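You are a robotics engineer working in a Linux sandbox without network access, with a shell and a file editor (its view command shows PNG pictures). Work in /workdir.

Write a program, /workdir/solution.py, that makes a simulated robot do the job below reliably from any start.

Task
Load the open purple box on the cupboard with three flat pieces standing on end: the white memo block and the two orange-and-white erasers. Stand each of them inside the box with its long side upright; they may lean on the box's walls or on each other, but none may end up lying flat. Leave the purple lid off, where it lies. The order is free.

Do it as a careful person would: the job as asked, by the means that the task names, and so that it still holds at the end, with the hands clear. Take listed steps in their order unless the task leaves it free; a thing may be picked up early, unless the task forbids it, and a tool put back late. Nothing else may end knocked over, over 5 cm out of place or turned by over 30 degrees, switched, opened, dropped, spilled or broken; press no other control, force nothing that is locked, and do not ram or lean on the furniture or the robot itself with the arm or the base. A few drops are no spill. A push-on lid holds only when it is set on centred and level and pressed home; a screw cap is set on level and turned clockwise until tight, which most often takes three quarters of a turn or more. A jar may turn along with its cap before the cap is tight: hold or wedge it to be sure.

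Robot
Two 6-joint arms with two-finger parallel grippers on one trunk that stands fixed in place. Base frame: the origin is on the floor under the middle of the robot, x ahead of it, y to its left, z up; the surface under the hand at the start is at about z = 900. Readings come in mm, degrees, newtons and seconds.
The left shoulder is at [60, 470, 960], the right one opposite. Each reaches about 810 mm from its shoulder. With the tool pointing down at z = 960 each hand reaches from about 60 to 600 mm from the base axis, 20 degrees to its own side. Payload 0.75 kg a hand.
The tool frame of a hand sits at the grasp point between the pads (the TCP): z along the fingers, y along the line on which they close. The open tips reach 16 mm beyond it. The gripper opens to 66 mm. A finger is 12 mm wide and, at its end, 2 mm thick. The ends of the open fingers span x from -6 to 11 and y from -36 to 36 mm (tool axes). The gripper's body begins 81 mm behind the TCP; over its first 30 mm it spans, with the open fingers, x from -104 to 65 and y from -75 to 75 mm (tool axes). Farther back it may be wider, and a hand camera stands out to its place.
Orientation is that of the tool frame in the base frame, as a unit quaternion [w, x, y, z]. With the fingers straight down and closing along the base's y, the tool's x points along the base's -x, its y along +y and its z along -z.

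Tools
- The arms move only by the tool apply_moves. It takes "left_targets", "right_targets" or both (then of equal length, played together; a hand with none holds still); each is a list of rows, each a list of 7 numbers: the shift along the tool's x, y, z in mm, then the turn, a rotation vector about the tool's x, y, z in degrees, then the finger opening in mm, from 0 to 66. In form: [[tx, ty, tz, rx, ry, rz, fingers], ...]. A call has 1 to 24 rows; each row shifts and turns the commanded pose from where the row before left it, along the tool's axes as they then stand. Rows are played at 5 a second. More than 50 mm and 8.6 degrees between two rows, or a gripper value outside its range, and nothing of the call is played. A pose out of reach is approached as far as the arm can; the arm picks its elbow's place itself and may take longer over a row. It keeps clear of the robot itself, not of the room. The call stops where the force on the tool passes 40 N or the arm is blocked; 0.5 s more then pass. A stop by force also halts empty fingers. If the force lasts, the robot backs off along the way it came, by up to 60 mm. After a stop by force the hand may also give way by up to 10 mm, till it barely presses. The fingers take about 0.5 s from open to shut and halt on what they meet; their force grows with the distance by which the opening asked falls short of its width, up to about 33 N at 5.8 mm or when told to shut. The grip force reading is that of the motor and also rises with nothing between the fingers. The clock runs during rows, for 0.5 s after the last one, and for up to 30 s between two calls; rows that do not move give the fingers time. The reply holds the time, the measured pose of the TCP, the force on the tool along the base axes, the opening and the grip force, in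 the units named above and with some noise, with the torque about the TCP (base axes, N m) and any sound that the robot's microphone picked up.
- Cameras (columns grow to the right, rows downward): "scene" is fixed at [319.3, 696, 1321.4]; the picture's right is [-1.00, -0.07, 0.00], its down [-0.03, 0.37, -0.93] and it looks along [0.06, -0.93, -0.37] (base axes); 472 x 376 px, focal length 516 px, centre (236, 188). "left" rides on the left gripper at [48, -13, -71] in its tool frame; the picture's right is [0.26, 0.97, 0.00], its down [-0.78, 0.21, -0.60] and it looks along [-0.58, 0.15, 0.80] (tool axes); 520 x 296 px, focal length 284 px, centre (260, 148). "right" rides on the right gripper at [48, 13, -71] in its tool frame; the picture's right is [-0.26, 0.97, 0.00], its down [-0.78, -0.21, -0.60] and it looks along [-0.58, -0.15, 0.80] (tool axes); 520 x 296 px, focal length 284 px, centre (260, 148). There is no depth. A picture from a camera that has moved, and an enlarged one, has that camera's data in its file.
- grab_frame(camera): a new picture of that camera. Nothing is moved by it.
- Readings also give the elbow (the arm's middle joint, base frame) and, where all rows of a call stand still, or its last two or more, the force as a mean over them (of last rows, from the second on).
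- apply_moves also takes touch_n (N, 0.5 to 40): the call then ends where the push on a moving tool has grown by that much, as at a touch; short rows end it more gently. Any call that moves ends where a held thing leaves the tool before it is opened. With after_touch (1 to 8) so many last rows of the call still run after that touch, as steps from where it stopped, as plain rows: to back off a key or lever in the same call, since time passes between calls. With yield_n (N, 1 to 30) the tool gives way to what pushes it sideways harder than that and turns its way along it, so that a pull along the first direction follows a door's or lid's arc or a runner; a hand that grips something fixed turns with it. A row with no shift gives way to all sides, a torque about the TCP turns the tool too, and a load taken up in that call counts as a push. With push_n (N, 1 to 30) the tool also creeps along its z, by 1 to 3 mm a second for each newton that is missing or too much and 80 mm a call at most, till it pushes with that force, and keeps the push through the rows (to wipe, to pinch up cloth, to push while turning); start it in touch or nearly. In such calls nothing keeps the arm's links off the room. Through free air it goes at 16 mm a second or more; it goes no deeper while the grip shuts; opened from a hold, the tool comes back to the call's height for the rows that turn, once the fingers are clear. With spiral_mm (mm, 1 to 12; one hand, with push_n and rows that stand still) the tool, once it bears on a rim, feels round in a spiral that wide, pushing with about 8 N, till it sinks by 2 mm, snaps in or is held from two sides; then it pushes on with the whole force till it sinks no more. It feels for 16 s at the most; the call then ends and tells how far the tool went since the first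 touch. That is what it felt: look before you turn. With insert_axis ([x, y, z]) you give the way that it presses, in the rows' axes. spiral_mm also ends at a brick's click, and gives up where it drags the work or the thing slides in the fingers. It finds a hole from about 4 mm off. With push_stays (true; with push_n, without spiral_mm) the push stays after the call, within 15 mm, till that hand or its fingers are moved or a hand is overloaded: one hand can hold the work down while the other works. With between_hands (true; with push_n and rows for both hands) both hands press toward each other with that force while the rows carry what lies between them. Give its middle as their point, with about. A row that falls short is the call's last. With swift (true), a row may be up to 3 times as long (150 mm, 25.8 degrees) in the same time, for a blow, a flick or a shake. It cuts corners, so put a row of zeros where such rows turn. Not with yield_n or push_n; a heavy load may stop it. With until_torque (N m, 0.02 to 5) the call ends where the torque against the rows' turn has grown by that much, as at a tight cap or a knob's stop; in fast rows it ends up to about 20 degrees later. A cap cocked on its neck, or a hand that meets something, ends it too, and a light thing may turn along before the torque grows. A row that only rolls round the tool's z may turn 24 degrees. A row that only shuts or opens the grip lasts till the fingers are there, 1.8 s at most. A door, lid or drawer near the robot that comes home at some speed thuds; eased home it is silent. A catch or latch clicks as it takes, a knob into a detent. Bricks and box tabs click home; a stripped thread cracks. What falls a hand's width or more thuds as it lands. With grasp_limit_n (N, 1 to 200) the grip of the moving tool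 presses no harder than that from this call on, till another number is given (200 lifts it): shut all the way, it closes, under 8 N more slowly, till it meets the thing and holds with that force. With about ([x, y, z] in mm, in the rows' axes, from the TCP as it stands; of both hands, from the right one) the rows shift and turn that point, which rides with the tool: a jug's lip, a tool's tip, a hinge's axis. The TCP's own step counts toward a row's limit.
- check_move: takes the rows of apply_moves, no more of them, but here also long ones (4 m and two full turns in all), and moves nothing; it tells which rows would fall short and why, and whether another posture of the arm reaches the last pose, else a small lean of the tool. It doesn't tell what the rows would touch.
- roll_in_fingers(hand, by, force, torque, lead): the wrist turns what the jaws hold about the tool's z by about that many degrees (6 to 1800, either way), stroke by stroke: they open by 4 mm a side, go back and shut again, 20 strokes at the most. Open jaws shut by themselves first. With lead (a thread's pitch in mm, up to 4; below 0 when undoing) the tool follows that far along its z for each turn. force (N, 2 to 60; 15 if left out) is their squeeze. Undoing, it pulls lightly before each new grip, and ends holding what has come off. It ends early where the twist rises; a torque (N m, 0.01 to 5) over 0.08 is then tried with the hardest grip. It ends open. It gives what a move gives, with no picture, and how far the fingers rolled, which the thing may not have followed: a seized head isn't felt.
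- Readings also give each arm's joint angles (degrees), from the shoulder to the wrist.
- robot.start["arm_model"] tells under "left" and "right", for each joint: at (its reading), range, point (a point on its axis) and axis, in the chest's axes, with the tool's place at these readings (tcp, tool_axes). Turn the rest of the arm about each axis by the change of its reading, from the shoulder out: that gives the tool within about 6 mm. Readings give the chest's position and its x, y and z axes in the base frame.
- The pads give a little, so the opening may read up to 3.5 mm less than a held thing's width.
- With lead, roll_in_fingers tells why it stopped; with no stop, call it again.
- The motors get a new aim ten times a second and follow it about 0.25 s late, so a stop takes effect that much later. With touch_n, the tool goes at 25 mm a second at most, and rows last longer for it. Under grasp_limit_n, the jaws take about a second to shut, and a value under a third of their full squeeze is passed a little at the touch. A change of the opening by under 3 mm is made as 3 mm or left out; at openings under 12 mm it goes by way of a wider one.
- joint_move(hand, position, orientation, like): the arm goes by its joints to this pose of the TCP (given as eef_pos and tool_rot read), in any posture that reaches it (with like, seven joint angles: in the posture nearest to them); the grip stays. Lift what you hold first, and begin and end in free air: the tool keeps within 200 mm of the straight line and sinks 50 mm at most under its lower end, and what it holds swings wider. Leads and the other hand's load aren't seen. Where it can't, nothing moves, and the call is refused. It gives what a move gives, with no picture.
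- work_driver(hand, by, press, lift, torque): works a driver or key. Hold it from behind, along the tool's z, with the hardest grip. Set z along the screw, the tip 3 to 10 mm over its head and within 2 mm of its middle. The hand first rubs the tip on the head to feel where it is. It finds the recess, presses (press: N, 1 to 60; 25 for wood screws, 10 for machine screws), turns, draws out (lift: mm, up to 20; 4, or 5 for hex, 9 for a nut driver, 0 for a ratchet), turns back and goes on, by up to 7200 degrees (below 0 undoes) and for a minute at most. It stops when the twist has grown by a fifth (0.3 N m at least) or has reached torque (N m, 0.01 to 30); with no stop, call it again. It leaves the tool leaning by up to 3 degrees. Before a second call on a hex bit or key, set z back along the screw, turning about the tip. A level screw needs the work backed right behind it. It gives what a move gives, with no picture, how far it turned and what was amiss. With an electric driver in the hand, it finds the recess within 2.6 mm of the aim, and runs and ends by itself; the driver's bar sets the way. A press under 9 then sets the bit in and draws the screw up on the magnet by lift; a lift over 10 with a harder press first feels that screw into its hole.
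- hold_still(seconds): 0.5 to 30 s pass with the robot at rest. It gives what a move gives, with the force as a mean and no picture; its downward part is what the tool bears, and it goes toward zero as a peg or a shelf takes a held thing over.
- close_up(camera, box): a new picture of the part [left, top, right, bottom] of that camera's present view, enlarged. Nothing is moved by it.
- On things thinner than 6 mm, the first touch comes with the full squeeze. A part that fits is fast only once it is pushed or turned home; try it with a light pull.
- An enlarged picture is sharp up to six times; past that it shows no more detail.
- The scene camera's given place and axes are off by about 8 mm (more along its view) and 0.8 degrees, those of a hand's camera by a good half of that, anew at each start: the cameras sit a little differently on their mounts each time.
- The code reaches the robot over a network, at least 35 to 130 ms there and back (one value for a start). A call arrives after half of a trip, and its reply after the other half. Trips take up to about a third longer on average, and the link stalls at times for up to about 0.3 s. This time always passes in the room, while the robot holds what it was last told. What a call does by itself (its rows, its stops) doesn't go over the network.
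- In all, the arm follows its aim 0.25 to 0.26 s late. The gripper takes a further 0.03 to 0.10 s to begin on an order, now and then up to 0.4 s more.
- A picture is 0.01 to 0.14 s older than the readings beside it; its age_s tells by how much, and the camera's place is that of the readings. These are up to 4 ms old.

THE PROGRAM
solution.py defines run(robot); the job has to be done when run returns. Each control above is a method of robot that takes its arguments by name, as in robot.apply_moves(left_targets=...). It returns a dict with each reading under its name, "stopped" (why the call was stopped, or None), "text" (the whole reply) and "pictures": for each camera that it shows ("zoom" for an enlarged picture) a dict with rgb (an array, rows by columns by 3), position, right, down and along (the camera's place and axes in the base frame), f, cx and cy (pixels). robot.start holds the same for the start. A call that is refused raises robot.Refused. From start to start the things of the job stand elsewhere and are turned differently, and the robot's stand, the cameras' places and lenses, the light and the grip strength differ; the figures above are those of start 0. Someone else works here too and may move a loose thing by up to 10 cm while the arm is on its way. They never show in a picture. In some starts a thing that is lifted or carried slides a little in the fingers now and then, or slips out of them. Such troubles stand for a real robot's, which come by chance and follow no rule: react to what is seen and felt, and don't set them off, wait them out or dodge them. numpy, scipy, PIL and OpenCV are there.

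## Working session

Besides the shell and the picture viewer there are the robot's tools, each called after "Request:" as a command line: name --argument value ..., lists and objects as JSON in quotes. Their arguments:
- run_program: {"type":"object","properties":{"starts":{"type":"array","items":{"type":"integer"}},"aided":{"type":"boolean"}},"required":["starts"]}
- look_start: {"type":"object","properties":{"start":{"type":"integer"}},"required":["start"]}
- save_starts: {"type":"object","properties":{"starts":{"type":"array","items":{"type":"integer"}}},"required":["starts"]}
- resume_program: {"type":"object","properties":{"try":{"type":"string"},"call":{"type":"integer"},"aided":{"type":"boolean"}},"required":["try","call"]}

Start 0 reads:
time_s: 0.0
left_eef_pos: [273.4, 97.1, 1089.5]
left_tool_rot: [-0.004, 0.001, 1.0, 0.005]
left_ft_force: [-0.6, 0.0, 0.3]
left_moment: [0.03, 0.01, -0.02]
left_opening: 66.1
left_finger_force: 0.2
left_joint angles: [60.2, 15.5, 0.0, 63.7, 0.1, 101.5, 60.1]
left_elbow: [127.9, 351.0, 1233.0]
right_eef_pos: [273.3, -98.9, 1090.0]
right_tool_rot: [-0.002, -0.001, 1.0, -0.005]
right_ft_force: [-0.8, -0.1, -1.3]
right_moment: [0.06, 0.0, 0.0]
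right_opening: 66.1
right_finger_force: 0.0
right_joint angles: [60.2, 15.0, 0.0, 64.3, -0.1, 101.3, 60.0]
right_elbow: [127.0, -353.1, 1233.9]
chest position: [-0.1, -0.1, 959.9]
chest axes: [[1.0, 0.0, 0.0], [0.0, 1.0, 0.0], [0.0, 0.0, 1.0]]
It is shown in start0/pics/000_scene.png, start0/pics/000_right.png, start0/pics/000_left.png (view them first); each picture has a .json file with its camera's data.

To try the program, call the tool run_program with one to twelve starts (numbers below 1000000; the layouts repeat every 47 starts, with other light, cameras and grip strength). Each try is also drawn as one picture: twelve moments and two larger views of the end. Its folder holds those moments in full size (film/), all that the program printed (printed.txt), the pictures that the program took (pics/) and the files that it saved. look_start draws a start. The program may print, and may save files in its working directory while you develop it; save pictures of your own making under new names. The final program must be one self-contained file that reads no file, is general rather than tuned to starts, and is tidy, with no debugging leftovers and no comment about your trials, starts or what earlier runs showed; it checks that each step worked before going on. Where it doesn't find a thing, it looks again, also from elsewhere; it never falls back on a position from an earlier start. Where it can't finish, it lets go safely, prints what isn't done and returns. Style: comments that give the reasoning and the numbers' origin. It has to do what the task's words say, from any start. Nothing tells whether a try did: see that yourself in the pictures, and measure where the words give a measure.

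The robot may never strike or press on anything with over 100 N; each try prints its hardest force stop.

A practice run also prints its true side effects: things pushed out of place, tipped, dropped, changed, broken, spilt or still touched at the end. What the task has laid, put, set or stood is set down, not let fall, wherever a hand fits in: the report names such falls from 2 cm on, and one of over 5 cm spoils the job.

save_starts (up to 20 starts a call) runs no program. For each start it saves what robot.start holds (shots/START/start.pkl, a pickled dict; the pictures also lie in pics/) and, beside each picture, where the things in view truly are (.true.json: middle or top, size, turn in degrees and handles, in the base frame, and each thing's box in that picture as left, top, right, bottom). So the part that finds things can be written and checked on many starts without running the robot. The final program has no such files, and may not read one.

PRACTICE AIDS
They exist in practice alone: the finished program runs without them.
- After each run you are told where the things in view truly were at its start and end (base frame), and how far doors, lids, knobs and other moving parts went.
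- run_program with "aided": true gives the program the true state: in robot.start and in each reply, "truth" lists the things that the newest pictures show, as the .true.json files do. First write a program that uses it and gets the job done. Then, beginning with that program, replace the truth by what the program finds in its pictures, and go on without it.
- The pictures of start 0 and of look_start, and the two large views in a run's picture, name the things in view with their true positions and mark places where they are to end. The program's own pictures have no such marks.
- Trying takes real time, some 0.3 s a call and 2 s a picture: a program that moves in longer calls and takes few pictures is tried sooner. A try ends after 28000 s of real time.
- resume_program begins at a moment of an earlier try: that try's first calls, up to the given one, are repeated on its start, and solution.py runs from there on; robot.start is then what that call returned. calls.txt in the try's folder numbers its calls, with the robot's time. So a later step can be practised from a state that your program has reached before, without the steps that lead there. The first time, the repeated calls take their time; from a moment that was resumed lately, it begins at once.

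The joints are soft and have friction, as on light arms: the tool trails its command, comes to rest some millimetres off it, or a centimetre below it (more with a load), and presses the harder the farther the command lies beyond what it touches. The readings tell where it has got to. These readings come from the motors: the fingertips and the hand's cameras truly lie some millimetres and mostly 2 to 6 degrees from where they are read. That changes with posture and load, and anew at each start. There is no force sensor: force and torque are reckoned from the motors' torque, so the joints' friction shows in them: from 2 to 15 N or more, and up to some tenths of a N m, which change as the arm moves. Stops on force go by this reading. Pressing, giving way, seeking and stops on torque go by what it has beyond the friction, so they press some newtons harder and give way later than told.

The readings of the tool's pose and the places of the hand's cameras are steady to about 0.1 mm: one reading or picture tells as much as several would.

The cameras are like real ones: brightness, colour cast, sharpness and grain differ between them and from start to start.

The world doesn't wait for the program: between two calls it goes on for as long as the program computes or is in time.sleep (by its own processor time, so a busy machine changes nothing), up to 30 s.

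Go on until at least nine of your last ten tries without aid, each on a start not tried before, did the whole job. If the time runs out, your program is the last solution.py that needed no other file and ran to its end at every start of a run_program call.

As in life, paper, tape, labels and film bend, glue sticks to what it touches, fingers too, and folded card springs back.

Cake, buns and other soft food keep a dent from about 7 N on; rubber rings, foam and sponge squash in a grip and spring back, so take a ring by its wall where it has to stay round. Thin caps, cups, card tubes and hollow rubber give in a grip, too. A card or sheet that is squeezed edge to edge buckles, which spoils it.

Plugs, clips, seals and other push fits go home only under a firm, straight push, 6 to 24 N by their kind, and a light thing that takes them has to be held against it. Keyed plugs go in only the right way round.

```bash
cd /workdir && ls -laR . | head -50 && cat start0/pics/*.json && nproc && free -g && python3 -c "import numpy, scipy, cv2, PIL; print(numpy.__version__, scipy.__version__, cv2.__version__, PIL.__version__)"; python3 --version
```

```text
.:
total 16
drwxr-xr-x  4 agent agent 4096 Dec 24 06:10 .
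drwxr-xr-x 22 root  root  4096 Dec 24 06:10 ..
drwxr-xr-x  2 agent agent 4096 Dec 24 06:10 pics
drwxr-xr-x  3 agent agent 4096 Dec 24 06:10 start0

./pics:
total 8
drwxr-xr-x 2 agent agent 4096 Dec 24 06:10 .
drwxr-xr-x 4 agent agent 4096 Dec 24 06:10 ..

./start0:
total 12
drwxr-xr-x 3 agent agent 4096 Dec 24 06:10 .
drwxr-xr-x 4 agent agent 4096 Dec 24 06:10 ..
drwxr-xr-x 2 agent agent 4096 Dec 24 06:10 pics

./start0/pics:
total 612
drwxr-xr-x 2 agent agent   4096 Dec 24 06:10 .
drwxr-xr-x 3 agent agent   4096 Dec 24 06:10 ..
-rw-r--r-- 1 agent agent    195 Jan  1  1970 000_left.json
-rw-r--r-- 1 agent agent 171194 Jan  1  1970 000_left.png
-rw-r--r-- 1 agent agent    197 Jan  1  1970 000_right.json
-rw-r--r-- 1 agent agent 179402 Jan  1  1970 000_right.png
-rw-r--r-- 1 agent agent    197 Jan  1  1970 000_scene.json
-rw-r--r-- 1 agent agent 253047 Jan  1  1970 000_scene.png
{"position": [225.5, 83.5, 1161.5], "right": [-0.2554, 0.9668, 0.0131], "down": [0.7804, 0.1981, 0.5932], "along": [0.5709, 0.1617, -0.8049], "f": 283.8, "cx": 260.0, "cy": 148.0, "age_s": 0.034}{"position": [226.1, -85.4, 1160.5], "right": [0.2535, 0.9673, -0.0102], "down": [0.7784, -0.1977, 0.5958], "along": [0.5742, -0.159, -0.8031], "f": 283.8, "cx": 260.0, "cy": 148.0, "age_s": 0.049}{"position": [319.3, 696.0, 1321.4], "right": [-0.9976, -0.0692, 0.0], "down": [-0.0257, 0.3698, -0.9288], "along": [0.0643, -0.9265, -0.3707], "f": 516.5, "cx": 236.0, "cy": 188.0, "age_s": 0.046}2
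               total        used        free      shared  buff/cache   available
Mem:               3           0           3           0           0           3
Swap:              0           0           0
2.3.5 1.16.1 4.12.0 12.3.0
Python 3.13.15
```

View /workdir/start0/pics/000_scene.png

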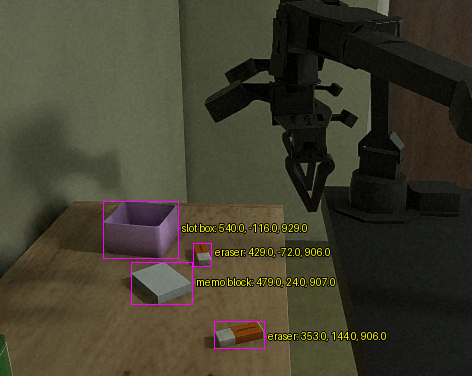

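View /workdir/start0/pics/000_right.png

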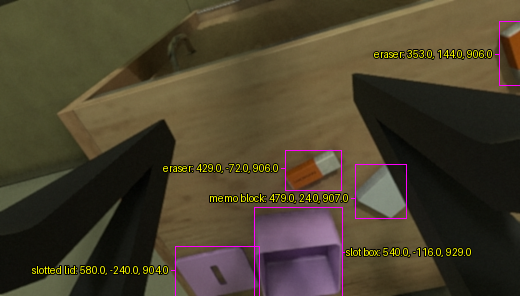

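View /workdir/start0/pics/000_left.png

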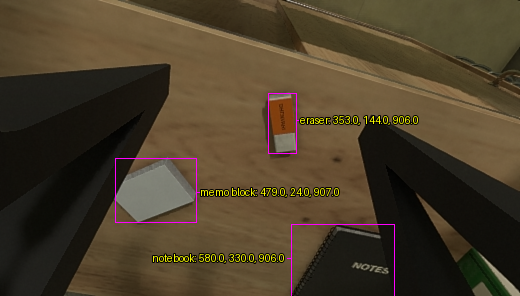

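Request:
save_starts --starts '[0,1,2,3,4,5,6,7,8,9,10,11,12,13,14,15,16,17,18,19]'

```text
shots/0: start.pkl, pics/000_scene.true.json, pics/000_right.true.json, pics/000_left.true.json
shots/1: start.pkl, pics/000_scene.true.json, pics/000_right.true.json, pics/000_left.true.json
start 2: the simulator could not run this start; take another
shots/3: start.pkl, pics/000_scene.true.json, pics/000_right.true.json, pics/000_left.true.json
shots/4: start.pkl, pics/000_scene.true.json, pics/000_right.true.json, pics/000_left.true.json
start 5: the simulator could not run this start; take another
shots/6: start.pkl, pics/000_scene.true.json, pics/000_right.true.json, pics/000_left.true.json
shots/7: start.pkl, pics/000_scene.true.json, pics/000_right.true.json, pics/000_left.true.json
shots/8: start.pkl, pics/000_scene.true.json, pics/000_right.true.json, pics/000_left.true.json
shots/9: start.pkl, pics/000_scene.true.json, pics/000_right.true.json, pics/000_left.true.json
shots/10: start.pkl, pics/000_scene.true.json, pics/000_right.true.json, pics/000_left.true.json
shots/11: start.pkl, pics/000_scene.true.json, pics/000_right.true.json, pics/000_left.true.json
shots/12: start.pkl, pics/000_scene.true.json, pics/000_right.true.json, pics/000_left.true.json
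shots/13: start.pkl, pics/000_scene.true.json, pics/000_right.true.json, pics/000_left.true.json
start 14: the simulator could not run this start; take another
shots/15: start.pkl, pics/000_scene.true.json, pics/000_right.true.json, pics/000_left.true.json
shots/16: start.pkl, pics/000_scene.true.json, pics/000_right.true.json, pics/000_left.true.json
shots/17: start.pkl, pics/000_scene.true.json, pics/000_right.true.json, pics/000_left.true.json
shots/18: start.pkl, pics/000_scene.true.json, pics/000_right.true.json, pics/000_left.true.json
shots/19: start.pkl, pics/000_scene.true.json, pics/000_right.true.json, pics/000_left.true.json
```

```bash
cd /workdir && ls shots/0 shots/0/pics && cat shots/0/pics/*.true.json && python3 -c "
import pickle, pprint, numpy as np
d=pickle.load(open('shots/0/start.pkl','rb'))
for k,v in d.items():
    if k=='pictures':
        for c,p in v.items():
            print(c,{kk:(vv if kk!='rgb' else vv.shape) for kk,vv in p.items()})
    else:
        print(k); pprint.pprint(v,width=200)
"
```

```text
shots/0:
pics
start.pkl

shots/0/pics:
000_left.json
000_left.png
000_left.true.json
000_right.json
000_right.png
000_right.true.json
000_scene.json
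000_scene.png
000_scene.true.json
{"time_s": 0.0, "things": [{"name": "memo block", "centre": [479.0, 24.0, 907.0], "size": [58.0, 82.0, 14.0], "yaw": 42.0, "tilt": 0, "foot_top_z": [900.0, 914.0], "box": [115, 158, 196, 222]}, {"name": "eraser", "centre": [353.0, 144.0, 906.0], "size": [62.0, 22.0, 12.0], "yaw": 24.0, "tilt": 0, "foot_top_z": [900.0, 912.0], "box": [268, 93, 296, 153]}, {"name": "eraser", "centre": [429.0, -72.0, 906.0], "size": [62.0, 22.0, 12.0], "yaw": 106.0, "tilt": 0, "foot_top_z": [900.0, 912.0]}, {"name": "slot box", "centre": [540.0, -116.0, 929.0], "size": [100.0, 102.0, 59.0], "yaw": 82.0, "tilt": 0, "foot_top_z": [900.0, 959.0]}, {"name": "slotted lid", "centre": [580.0, -240.0, 904.0], "size": [100.0, 102.0, 8.0], "yaw": 0.0, "tilt": 0, "foot_top_z": [900.0, 908.0]}, {"name": "notebook", "centre": [580.0, 330.0, 906.0], "size": [155.0, 210.0, 13.0], "yaw": 90.0, "tilt": 0, "foot_top_z": [900.0, 913.0], "box": [291, 224, 394, 296]}]}{"time_s": 0.0, "things": [{"name": "memo block", "centre": [479.0, 24.0, 907.0], "size": [58.0, 82.0, 14.0], "yaw": 42.0, "tilt": 0, "foot_top_z": [900.0, 914.0], "box": [355, 164, 406, 218]}, {"name": "eraser", "centre": [353.0, 144.0, 906.0], "size": [62.0, 22.0, 12.0], "yaw": 24.0, "tilt": 0, "foot_top_z": [900.0, 912.0], "box": [499, 21, 520, 85]}, {"name": "eraser", "centre": [429.0, -72.0, 906.0], "size": [62.0, 22.0, 12.0], "yaw": 106.0, "tilt": 0, "foot_top_z": [900.0, 912.0], "box": [285, 150, 341, 190]}, {"name": "slot box", "centre": [540.0, -116.0, 929.0], "size": [100.0, 102.0, 59.0], "yaw": 82.0, "tilt": 0, "foot_top_z": [900.0, 959.0], "box": [254, 207, 342, 296]}, {"name": "slotted lid", "centre": [580.0, -240.0, 904.0], "size": [100.0, 102.0, 8.0], "yaw": 0.0, "tilt": 0, "foot_top_z": [900.0, 908.0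], "box": [175, 246, 259, 296]}, {"name": "notebook", "centre": [580.0, 330.0, 906.0], "size": [155.0, 210.0, 13.0], "yaw": 90.0, "tilt": 0, "foot_top_z": [900.0, 913.0]}]}{"time_s": 0.0, "things": [{"name": "memo block", "centre": [479.0, 24.0, 907.0], "size": [58.0, 82.0, 14.0], "yaw": 42.0, "tilt": 0, "foot_top_z": [900.0, 914.0], "box": [131, 262, 192, 304]}, {"name": "eraser", "centre": [353.0, 144.0, 906.0], "size": [62.0, 22.0, 12.0], "yaw": 24.0, "tilt": 0, "foot_top_z": [900.0, 912.0], "box": [214, 321, 264, 348]}, {"name": "eraser", "centre": [429.0, -72.0, 906.0], "size": [62.0, 22.0, 12.0], "yaw": 106.0, "tilt": 0, "foot_top_z": [900.0, 912.0], "box": [193, 243, 211, 266]}, {"name": "slot box", "centre": [540.0, -116.0, 929.0], "size": [100.0, 102.0, 59.0], "yaw": 82.0, "tilt": 0, "foot_top_z": [900.0, 959.0], "box": [103, 201, 178, 258]}, {"name": "slotted lid", "centre": [580.0, -240.0, 904.0], "size": [100.0, 102.0, 8.0], "yaw": 0.0, "tilt": 0, "foot_top_z": [900.0, 908.0]}, {"name": "notebook", "centre": [580.0, 330.0, 906.0], "size": [155.0, 210.0, 13.0], "yaw": 90.0, "tilt": 0, "foot_top_z": [900.0, 913.0]}]}stopped
None
text
('time_s: 0.0\n'
 'left_eef_pos: [273.4, 97.1, 1089.5]\n'
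 'left_tool_rot: [-0.004, 0.001, 1.0, 0.005]\n'
 'left_ft_force: [-0.6, 0.0, 0.3]\n'
 'left_moment: [0.03, 0.01, -0.02]\n'
 'left_opening: 66.1\n'
 'left_finger_force: 0.2\n'
 'left_joint angles: [60.2, 15.5, 0.0, 63.7, 0.1, 101.5, 60.1]\n'
 'left_elbow: [127.9, 351.0, 1233.0]\n'
 'right_eef_pos: [273.3, -98.9, 1090.0]\n'
 'right_tool_rot: [-0.002, -0.001, 1.0, -0.005]\n'
 'right_ft_force: [-0.8, -0.1, -1.3]\n'
 'right_moment: [0.06, 0.0, 0.0]\n'
 'right_opening: 66.1\n'
 'right_finger_force: 0.0\n'
 'right_joint angles: [60.2, 15.0, 0.0, 64.3, -0.1, 101.3, 60.0]\n'
 'right_elbow: [127.0, -353.1, 1233.9]\n'
 'chest position: [-0.1, -0.1, 959.9]\n'
 'chest axes: [[1.0, 0.0, 0.0], [0.0, 1.0, 0.0], [0.0, 0.0, 1.0]]')
time_s
0.0
left_eef_pos
[273.4, 97.1, 1089.5]
left_tool_rot
[-0.004, 0.001, 1.0, 0.005]
left_ft_force
[-0.6, 0.0, 0.3]
left_moment
[0.03, 0.01, -0.02]
left_opening
66.1
left_finger_force
0.2
left_joint angles
[60.2, 15.5, 0.0, 63.7, 0.1, 101.5, 60.1]
left_elbow
[127.9, 351.0, 1233.0]
right_eef_pos
[273.3, -98.9, 1090.0]
right_tool_rot
[-0.002, -0.001, 1.0, -0.005]
right_ft_force
[-0.8, -0.1, -1.3]
right_moment
[0.06, 0.0, 0.0]
right_opening
66.1
right_finger_force
0.0
right_joint angles
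[60.2, 15.0, 0.0, 64.3, -0.1, 101.3, 60.0]
right_elbow
[127.0, -353.1, 1233.9]
chest position
[-0.1, -0.1, 959.9]
chest axes
[[1.0, 0.0, 0.0], [0.0, 1.0, 0.0], [0.0, 0.0, 1.0]]
scene {'position': array([ 319.3,  696. , 1321.4]), 'right': array([-0.9976, -0.0692,  0.    ]), 'down': array([-0.0257,  0.3698, -0.9288]), 'along': array([ 0.0643, -0.9265, -0.3707]), 'f': 516.5, 'cx': 236.0, 'cy': 188.0, 'age_s': 0.046, 'rgb': (376, 472, 3)}
right {'position': array([ 226.1,  -85.4, 1160.5]), 'right': array([ 0.2535,  0.9673, -0.0102]), 'down': array([ 0.7784, -0.1977,  0.5958]), 'along': array([ 0.5742, -0.159 , -0.8031]), 'f': 283.8, 'cx': 260.0, 'cy': 148.0, 'age_s': 0.049, 'rgb': (296, 520, 3)}
left {'position': array([ 225.5,   83.5, 1161.5]), 'right': array([-0.2554,  0.9668,  0.0131]), 'down': array([0.7804, 0.1981, 0.5932]), 'along': array([ 0.5709,  0.1617, -0.8049]), 'f': 283.8, 'cx': 260.0, 'cy': 148.0, 'age_s': 0.034, 'rgb': (296, 520, 3)}
arm_model
{'left': {'at': [60.2, 15.52, 0.0, 63.7, 0.07, 101.55, 60.11],
          'axis': [[0.0, 0.0, -1.0], [0.8678, 0.497, 0.0], [0.0, 0.0, 0.0], [0.8678, 0.497, 0.0], [-0.4882, 0.8525, -0.187], [0.8679, 0.4968, -0.0013], [0.0078, -0.011, 0.9999]],
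          'point': [[60.0, 470.0, -48.1], [60.0, 470.0, 0.0], [60.0, 470.0, 0.0], [128.4, 350.6, 273.1], [226.0, 180.1, 310.5], [274.9, 94.8, 329.2], [274.1, 96.0, 224.5]],
          'range': [[-175.0, 175.0], [-104.0, 70.0], [0.0, 0.0], [2.0, 178.0], [-175.0, 175.0], [-105.0, 126.0], [-175.0, 175.0]],
          'slides': [False, False, False, False, False, False, False],
          'tcp': [273.4, 97.0, 129.5],
          'tool_axes': [[-1.0, 0.001, 0.007], [0.0011, 0.9999, 0.011], [-0.007, 0.011, -0.9999]]},
 'right': {'at': [60.15, 15.04, 0.0, 64.33, -0.1, 101.26, 59.97],
           'axis': [[0.0, 0.0, 1.0], [-0.8673, 0.4977, 0.0], [0.0, 0.0, 0.0], [-0.8673, 0.4977, 0.0], [0.4892, 0.8524, 0.1845], [-0.8672, 0.498, -0.0017], [-0.004, -0.0103, -0.9999]],
           'point': [[60.0, -470.0, -48.0], [60.0, -470.0, 0.0], [60.0, -470.0, 0.0], [127.4, -352.6, 274.3], [225.2, -182.1, 311.2], [274.1, -96.9, 329.6], [273.7, -97.9, 224.9]],
           'range': [[-175.0, 175.0], [-104.0, 70.0], [0.0, 0.0], [2.0, 178.0], [-175.0, 175.0], [-105.0, 126.0], [-175.0, 175.0]],
           'slides': [False, False, False, False, False, False, False],
           'tcp': [273.4, -98.9, 129.9],
           'tool_axes': [[-1.0, -0.002, 0.0032], [-0.002, 0.9999, -0.0103], [-0.0032, -0.0103, -0.9999]]}}
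```

```bash
cd /workdir && cat > summ.py <<'EOF'
import json,glob,os,pickle
for s in sorted(int(x) for x in os.listdir('shots')):
    t=json.load(open(f'shots/{s}/pics/000_scene.true.json'))
    d=pickle.load(open(f'shots/{s}/start.pkl','rb'))
    print(s, 'L',d['left_eef_pos'],'R',d['right_eef_pos'],'scene',d['pictures']['scene']['position'],d['pictures']['scene']['along'], d['pictures']['scene']['f'], d['pictures']['left']['f'])
    for th in t['things']:
        print('    ',th['name'],th['centre'],th['size'],th['yaw'],th['tilt'],th['foot_top_z'], 'box' in th)
EOF
python3 summ.py
```

```text
0 L [273.4, 97.1, 1089.5] R [273.3, -98.9, 1090.0] scene [ 319.3  696.  1321.4] [ 0.0643 -0.9265 -0.3707] 516.5 283.8
     memo block [479.0, 24.0, 907.0] [58.0, 82.0, 14.0] 42.0 0 [900.0, 914.0] True
     eraser [353.0, 144.0, 906.0] [62.0, 22.0, 12.0] 24.0 0 [900.0, 912.0] True
     eraser [429.0, -72.0, 906.0] [62.0, 22.0, 12.0] 106.0 0 [900.0, 912.0] True
     slot box [540.0, -116.0, 929.0] [100.0, 102.0, 59.0] 82.0 0 [900.0, 959.0] True
     slotted lid [580.0, -240.0, 904.0] [100.0, 102.0, 8.0] 0.0 0 [900.0, 908.0] False
     notebook [580.0, 330.0, 906.0] [155.0, 210.0, 13.0] 90.0 0 [900.0, 913.0] False
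1 L [300.2, 188.4, 1091.0] R [265.8, -117.4, 1089.8] scene [ 510.2 -720.7 1282.8] [-0.1738  0.9324 -0.3169] 516.2 283.8
     memo block [627.0, 185.0, 907.0] [58.0, 82.0, 14.0] 126.0 0 [900.0, 914.0] True
     eraser [310.0, 53.0, 906.0] [62.0, 22.0, 12.0] 89.0 0 [900.0, 912.0] True
     eraser [455.0, -31.0, 906.0] [62.0, 22.0, 12.0] 36.0 0 [900.0, 912.0] True
     slotted lid [580.0, -190.0, 904.0] [100.0, 102.0, 8.0] 0.0 0 [900.0, 908.0] True
     notebook [580.0, 380.0, 906.0] [155.0, 210.0, 13.0] 90.0 0 [900.0, 913.0] True
     slot box [621.0, -45.0, 929.0] [100.0, 102.0, 59.0] -141.0 0 [900.0, 959.0] True
     book [543.0, 526.0, 1017.0] [32.0, 160.0, 235.0] -90.0 0 [900.0, 1135.0] True
     glue stick [380.0, 600.0, 948.0] [25.0, 24.0, 97.0] 0.0 0 [900.0, 997.0] True
3 L [311.9, 168.7, 1089.9] R [280.4, -75.1, 1088.9] scene [  65.8  734.2 1212.6] [ 0.4786 -0.8554 -0.1983] 516.5 283.8
     memo block [572.0, 106.0, 907.0] [58.0, 82.0, 14.0] -72.0 0 [900.0, 914.0] True
     eraser [481.0, 172.0, 906.0] [62.0, 22.0, 12.0] 134.0 0 [900.0, 912.0] True
     eraser [347.0, -57.0, 906.0] [62.0, 22.0, 12.0] 134.0 0 [900.0, 912.0] True
     slot box [576.0, -11.0, 929.0] [100.0, 102.0, 59.0] 169.0 0 [900.0, 959.0] True
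     slotted lid [580.0, -190.0, 904.0] [100.0, 102.0, 8.0] 0.0 0 [900.0, 908.0] True
     notebook [580.0, 380.0, 906.0] [155.0, 210.0, 13.0] 90.0 0 [900.0, 913.0] True
     book [543.0, 526.0, 1017.0] [32.0, 160.0, 235.0] -90.0 0 [900.0, 1135.0] False
4 L [267.2, 114.1, 1121.3] R [281.5, -70.0, 1089.1] scene [ 214.3  755.  1368.6] [ 0.3178 -0.8777 -0.3585] 488.9 283.8
     memo block [701.0, 161.0, 907.0] [58.0, 82.0, 14.0] 58.0 0 [900.0, 914.0] True
     eraser [433.0, 63.0, 906.0] [62.0, 22.0, 12.0] 173.0 0 [900.0, 912.0] True
     eraser [445.0, -32.0, 906.0] [62.0, 22.0, 12.0] 88.0 0 [900.0, 912.0] True
     slot box [639.0, 8.0, 929.0] [100.0, 102.0, 59.0] 46.0 0 [900.0, 959.0] True
     slotted lid [630.0, -240.0, 904.0] [100.0, 102.0, 8.0] 0.0 0 [900.0, 908.0] True
6 L [284.8, 210.9, 1142.2] R [300.6, -470.0, 1157.5] scene [ -15.5  752.7 1251.5] [ 0.4977 -0.8241 -0.2705] 440.5 283.8
     memo block [613.0, 254.0, 907.0] [58.0, 82.0, 14.0] 153.0 0 [900.0, 914.0] True
     eraser [461.0, 275.0, 906.0] [62.0, 22.0, 12.0] -37.0 0 [900.0, 912.0] True
     eraser [338.0, -12.0, 906.0] [62.0, 22.0, 12.0] 99.0 0 [900.0, 912.0] True
     slot box [499.0, 42.0, 929.0] [100.0, 102.0, 59.0] 9.0 0 [900.0, 959.0] True
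     notebook [580.0, 430.0, 906.0] [155.0, 210.0, 13.0] 90.0 0 [900.0, 913.0] True
7 L [371.7, 273.8, 1090.8] R [279.4, -77.0, 1089.1] scene [ 150.7  806.2 1223.8] [ 0.2292 -0.9478 -0.2218] 516.5 283.8
     memo block [433.0, 196.0, 907.0] [58.0, 82.0, 14.0] 160.0 0 [900.0, 914.0] True
     eraser [329.0, 132.0, 906.0] [62.0, 22.0, 12.0] 19.0 0 [900.0, 912.0] True
     eraser [362.0, 8.0, 906.0] [62.0, 22.0, 12.0] -106.0 0 [900.0, 912.0] True
     notebook [580.0, 430.0, 906.0] [155.0, 210.0, 13.0] 90.0 0 [900.0, 913.0] True
     slot box [544.0, 50.0, 929.0] [100.0, 102.0, 59.0] -63.0 0 [900.0, 959.0] True
     book [543.0, 576.0, 1017.0] [32.0, 160.0, 235.0] -90.0 0 [900.0, 1135.0] False
     slotted lid [580.0, -140.0, 904.0] [100.0, 102.0, 8.0] 0.0 0 [900.0, 908.0] True
     book [543.0, 613.0, 1017.0] [32.0, 160.0, 235.0] -90.0 0 [900.0, 1135.0] False
8 L [377.9, 323.0, 1090.8] R [289.5, -22.4, 1088.9] scene [ 523.6 -605.2 1241.5] [-0.2046  0.9454 -0.2535] 470.0 283.8
     memo block [602.0, 280.0, 907.0] [58.0, 82.0, 14.0] -180.0 0 [900.0, 914.0] True
     eraser [402.0, 119.0, 906.0] [62.0, 22.0, 12.0] -102.0 0 [900.0, 912.0] True
     eraser [345.0, 78.0, 906.0] [62.0, 22.0, 12.0] -53.0 0 [900.0, 912.0] True
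     notebook [580.0, 480.0, 906.0] [155.0, 210.0, 13.0] 90.0 0 [900.0, 913.0] True
     slotted lid [580.0, -90.0, 904.0] [100.0, 102.0, 8.0] 0.0 0 [900.0, 908.0] True
     book [543.0, 626.0, 1017.0] [32.0, 160.0, 235.0] -90.0 0 [900.0, 1135.0] True
     book [543.0, 663.0, 1017.0] [32.0, 160.0, 235.0] -90.0 0 [900.0, 1135.0] True
     slot box [640.0, 99.0, 929.0] [100.0, 102.0, 59.0] 53.0 0 [900.0, 959.0] True
     glue stick [380.0, 700.0, 948.0] [25.0, 24.0, 97.0] 0.0 0 [900.0, 997.0] True
     book [543.0, 700.0, 1017.0] [32.0, 160.0, 235.0] -90.0 0 [900.0, 1135.0] True
9 L [293.9, 750.4, 1076.9] R [284.3, -57.0, 1088.6] scene [-290.6  896.6 1237. ] [ 0.7595 -0.6289 -0.1665] 428.7 283.8
     memo block [561.0, 195.0, 907.0] [58.0, 82.0, 14.0] -107.0 0 [900.0, 914.0] True
     eraser [409.0, 162.0, 906.0] [62.0, 22.0, 12.0] -124.0 0 [900.0, 912.0] True
     eraser [511.0, -184.0, 906.0] [62.0, 22.0, 12.0] -17.0 0 [900.0, 912.0] True
     glue stick [430.0, 650.0, 948.0] [25.0, 24.0, 97.0] 0.0 0 [900.0, 997.0] True
     book [593.0, 650.0, 1017.0] [32.0, 160.0, 235.0] -90.0 0 [900.0, 1135.0] True
     book [593.0, 613.0, 1017.0] [32.0, 160.0, 235.0] -90.0 0 [900.0, 1135.0] True
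     book [593.0, 576.0, 1017.0] [32.0, 160.0, 235.0] -90.0 0 [900.0, 1135.0] True
     slot box [560.0, 88.0, 929.0] [100.0, 102.0, 59.0] -93.0 0 [900.0, 959.0] True
     slotted lid [630.0, -140.0, 904.0] [100.0, 102.0, 8.0] 0.0 0 [900.0, 908.0] True
10 L [312.9, 732.8, 1076.0] R [264.5, -118.7, 1131.3] scene [ 373.6 -604.2 1431.9] [-0.019   0.8362 -0.5481] 456.2 283.8
     memo block [628.0, 239.0, 907.0] [58.0, 82.0, 14.0] 43.0 0 [900.0, 914.0] True
     eraser [392.0, 10.0, 906.0] [62.0, 22.0, 12.0] -116.0 0 [900.0, 912.0] True
     eraser [455.0, -172.0, 906.0] [62.0, 22.0, 12.0] -20.0 0 [900.0, 912.0] True
     glue stick [380.0, 650.0, 948.0] [25.0, 24.0, 97.0] 0.0 0 [900.0, 997.0] True
     book [543.0, 650.0, 1017.0] [32.0, 160.0, 235.0] -90.0 0 [900.0, 1135.0] True
     book [543.0, 613.0, 1017.0] [32.0, 160.0, 235.0] -90.0 0 [900.0, 1135.0] True
     book [543.0, 576.0, 1017.0] [32.0, 160.0, 235.0] -90.0 0 [900.0, 1135.0] True
     slot box [509.0, 33.0, 929.0] [100.0, 102.0, 59.0] 19.0 0 [900.0, 959.0] True
     slotted lid [580.0, -140.0, 904.0] [100.0, 102.0, 8.0] 0.0 0 [900.0, 908.0] True
     notebook [580.0, 430.0, 906.0] [155.0, 210.0, 13.0] 90.0 0 [900.0, 913.0] True
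11 L [298.0, 191.9, 1090.8] R [275.0, -93.5, 1090.0] scene [ 552.6 -667.3 1183.2] [-0.2708  0.9439 -0.1887] 516.5 283.8
     memo block [543.0, 164.0, 907.0] [58.0, 82.0, 14.0] -100.0 0 [900.0, 914.0] True
     eraser [411.0, 102.0, 906.0] [62.0, 22.0, 12.0] 141.0 0 [900.0, 912.0] True
     eraser [373.0, 9.0, 906.0] [62.0, 22.0, 12.0] -117.0 0 [900.0, 912.0] True
     slot box [561.0, -46.0, 929.0] [100.0, 102.0, 59.0] 73.0 0 [900.0, 959.0] True
     slotted lid [580.0, -190.0, 904.0] [100.0, 102.0, 8.0] 0.0 0 [900.0, 908.0] True
     notebook [580.0, 380.0, 906.0] [155.0, 210.0, 13.0] 90.0 0 [900.0, 913.0] True
     book [543.0, 526.0, 1017.0] [32.0, 160.0, 235.0] -90.0 0 [900.0, 1135.0] True
     glue stick [380.0, 600.0, 948.0] [25.0, 24.0, 97.0] 0.0 0 [900.0, 997.0] True
     book [543.0, 563.0, 1017.0] [32.0, 160.0, 235.0] -90.0 0 [900.0, 1135.0] True
12 L [374.3, 283.2, 1090.8] R [300.7, -470.1, 1158.1] scene [-386.7  467.8 1225.3] [ 0.8377 -0.5079 -0.2008] 453.1 283.8
     memo block [633.0, 289.0, 907.0] [58.0, 82.0, 14.0] 102.0 0 [900.0, 914.0] True
     eraser [327.0, 211.0, 906.0] [62.0, 22.0, 12.0] 91.0 0 [900.0, 912.0] True
     eraser [394.0, 46.0, 906.0] [62.0, 22.0, 12.0] -164.0 0 [900.0, 912.0] True
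     slot box [633.0, 139.0, 929.0] [100.0, 102.0, 59.0] 173.0 0 [900.0, 959.0] True
     slotted lid [580.0, 10.0, 904.0] [100.0, 102.0, 8.0] 0.0 0 [900.0, 908.0] True
     notebook [580.0, 580.0, 906.0] [155.0, 210.0, 13.0] 90.0 0 [900.0, 913.0] False
13 L [313.1, 166.3, 1090.7] R [273.6, -96.5, 1122.6] scene [  63.7  739.8 1252.2] [ 0.5002 -0.8325 -0.2382] 516.5 283.8
     memo block [619.0, 121.0, 907.0] [58.0, 82.0, 14.0] 3.0 0 [900.0, 914.0] True
     eraser [526.0, 188.0, 906.0] [62.0, 22.0, 12.0] -8.0 0 [900.0, 912.0] True
     eraser [341.0, -67.0, 906.0] [62.0, 22.0, 12.0] -126.0 0 [900.0, 912.0] True
     slot box [557.0, -22.0, 929.0] [100.0, 102.0, 59.0] 48.0 0 [900.0, 959.0] True
     slotted lid [580.0, -190.0, 904.0] [100.0, 102.0, 8.0] 0.0 0 [900.0, 908.0] True
     notebook [580.0, 380.0, 906.0] [155.0, 210.0, 13.0] 90.0 0 [900.0, 913.0] True
     book [543.0, 526.0, 1017.0] [32.0, 160.0, 235.0] -90.0 0 [900.0, 1135.0] False
15 L [311.8, 169.1, 1090.6] R [278.0, -84.6, 1089.5] scene [ 370.8 -608.9 1380.6] [-0.0274  0.8932 -0.4488] 505.4 283.8
     memo block [533.0, 240.0, 907.0] [58.0, 82.0, 14.0] 148.0 0 [900.0, 914.0] True
     eraser [536.0, 143.0, 906.0] [62.0, 22.0, 12.0] 27.0 0 [900.0, 912.0] True
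     eraser [388.0, -55.0, 906.0] [62.0, 22.0, 12.0] 112.0 0 [900.0, 912.0] True
     slot box [590.0, 28.0, 929.0] [100.0, 102.0, 59.0] -107.0 0 [900.0, 959.0] True
     slotted lid [580.0, -190.0, 904.0] [100.0, 102.0, 8.0] 0.0 0 [900.0, 908.0] True
     notebook [580.0, 380.0, 906.0] [155.0, 210.0, 13.0] 90.0 0 [900.0, 913.0] True
     book [543.0, 526.0, 1017.0] [32.0, 160.0, 235.0] -90.0 0 [900.0, 1135.0] True
16 L [358.6, 680.2, 1076.7] R [300.6, -187.3, 1113.6] scene [ 606.2 -945.2 1530.7] [-0.1816  0.8575 -0.4814] 516.5 283.8
     memo block [474.0, 80.0, 907.0] [58.0, 82.0, 14.0] -68.0 0 [900.0, 914.0] True
     eraser [376.0, -69.0, 906.0] [62.0, 22.0, 12.0] -45.0 0 [900.0, 912.0] True
     eraser [553.0, -156.0, 906.0] [62.0, 22.0, 12.0] -167.0 0 [900.0, 912.0] True
     glue stick [380.0, 500.0, 948.0] [25.0, 24.0, 97.0] 0.0 0 [900.0, 997.0] True
     book [543.0, 500.0, 1017.0] [32.0, 160.0, 235.0] -90.0 0 [900.0, 1135.0] True
     book [543.0, 463.0, 1017.0] [32.0, 160.0, 235.0] -90.0 0 [900.0, 1135.0] True
     book [543.0, 426.0, 1017.0] [32.0, 160.0, 235.0] -90.0 0 [900.0, 1135.0] True
     slotted lid [580.0, -290.0, 904.0] [100.0, 102.0, 8.0] 0.0 0 [900.0, 908.0] True
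     slot box [661.0, -133.0, 929.0] [100.0, 102.0, 59.0] -167.0 0 [900.0, 959.0] True
17 L [308.7, 174.3, 1090.3] R [280.3, -74.8, 1089.8] scene [ 623.1  696.6 1352.7] [-0.3088 -0.8514 -0.4239] 500.7 283.8
     memo block [407.0, 183.0, 907.0] [58.0, 82.0, 14.0] -78.0 0 [900.0, 914.0] True
     eraser [506.0, 168.0, 906.0] [62.0, 22.0, 12.0] 45.0 0 [900.0, 912.0] True
     eraser [398.0, -224.0, 906.0] [62.0, 22.0, 12.0] 94.0 0 [900.0, 912.0] True
     slotted lid [580.0, -190.0, 904.0] [100.0, 102.0, 8.0] 0.0 0 [900.0, 908.0] True
     slot box [617.0, -23.0, 929.0] [100.0, 102.0, 59.0] 148.0 0 [900.0, 959.0] True
     notebook [580.0, 380.0, 906.0] [155.0, 210.0, 13.0] 90.0 0 [900.0, 913.0] False
     book [543.0, 526.0, 1017.0] [32.0, 160.0, 235.0] -90.0 0 [900.0, 1135.0] True
18 L [274.0, 95.6, 1089.6] R [271.3, -100.2, 1089.6] scene [ 228.5  735.3 1271.7] [ 0.2263 -0.9329 -0.2803] 516.5 283.8
     memo block [402.0, 85.0, 907.0] [58.0, 82.0, 14.0] -93.0 0 [900.0, 914.0] True
     eraser [513.0, 149.0, 906.0] [62.0, 22.0, 12.0] -23.0 0 [900.0, 912.0] True
     eraser [385.0, -143.0, 906.0] [62.0, 22.0, 12.0] -149.0 0 [900.0, 912.0] True
     slotted lid [580.0, -240.0, 904.0] [100.0, 102.0, 8.0] 0.0 0 [900.0, 908.0] True
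     notebook [580.0, 330.0, 906.0] [155.0, 210.0, 13.0] 90.0 0 [900.0, 913.0] True
     slot box [681.0, -62.0, 929.0] [100.0, 102.0, 59.0] 61.0 0 [900.0, 959.0] True
19 L [327.3, 260.8, 1127.4] R [287.8, -37.6, 1088.8] scene [ 576.7  830.9 1383.5] [-0.2106 -0.8713 -0.4432] 516.5 283.8
     memo block [646.0, 206.0, 907.0] [58.0, 82.0, 14.0] -45.0 0 [900.0, 914.0] True
     eraser [339.0, 197.0, 906.0] [62.0, 22.0, 12.0] -63.0 0 [900.0, 912.0] True
     eraser [341.0, 58.0, 906.0] [62.0, 22.0, 12.0] 118.0 0 [900.0, 912.0] True
     slot box [491.0, 78.0, 929.0] [100.0, 102.0, 59.0] -1.0 0 [900.0, 959.0] True
     slotted lid [580.0, -90.0, 904.0] [100.0, 102.0, 8.0] 0.0 0 [900.0, 908.0] True
     notebook [580.0, 480.0, 906.0] [155.0, 210.0, 13.0] 90.0 0 [900.0, 913.0] False
     book [543.0, 626.0, 1017.0] [32.0, 160.0, 235.0] -90.0 0 [900.0, 1135.0] True
```

```bash
cd /workdir && cat > mont.py <<'EOF'
import sys,os,pickle,numpy as np,cv2
ss=[int(x) for x in sys.argv[2:]]
rows=[]
for s in ss:
    d=pickle.load(open(f'shots/{s}/start.pkl','rb'))
    ims=[]
    for c in ['scene','right','left']:
        im=d['pictures'][c]['rgb'][:,:,::-1].copy()
        im=cv2.resize(im,(int(im.shape[1]*296/im.shape[0]),296),interpolation=cv2.INTER_AREA)
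        cv2.putText(im,f'{s} {c}',(5,15),0,0.5,(0,255,255),1)
        ims.append(im)
    rows.append(np.hstack(ims))
cv2.imwrite(sys.argv[1],np.vstack(rows))
EOF
python3 mont.py pics/m1.png 1 3 4 6 7; python3 mont.py pics/m2.png 8 9 10 11 12;  python3 mont.py pics/m3.png 13 15 16 17 18 19
```

```text
(no output)
```

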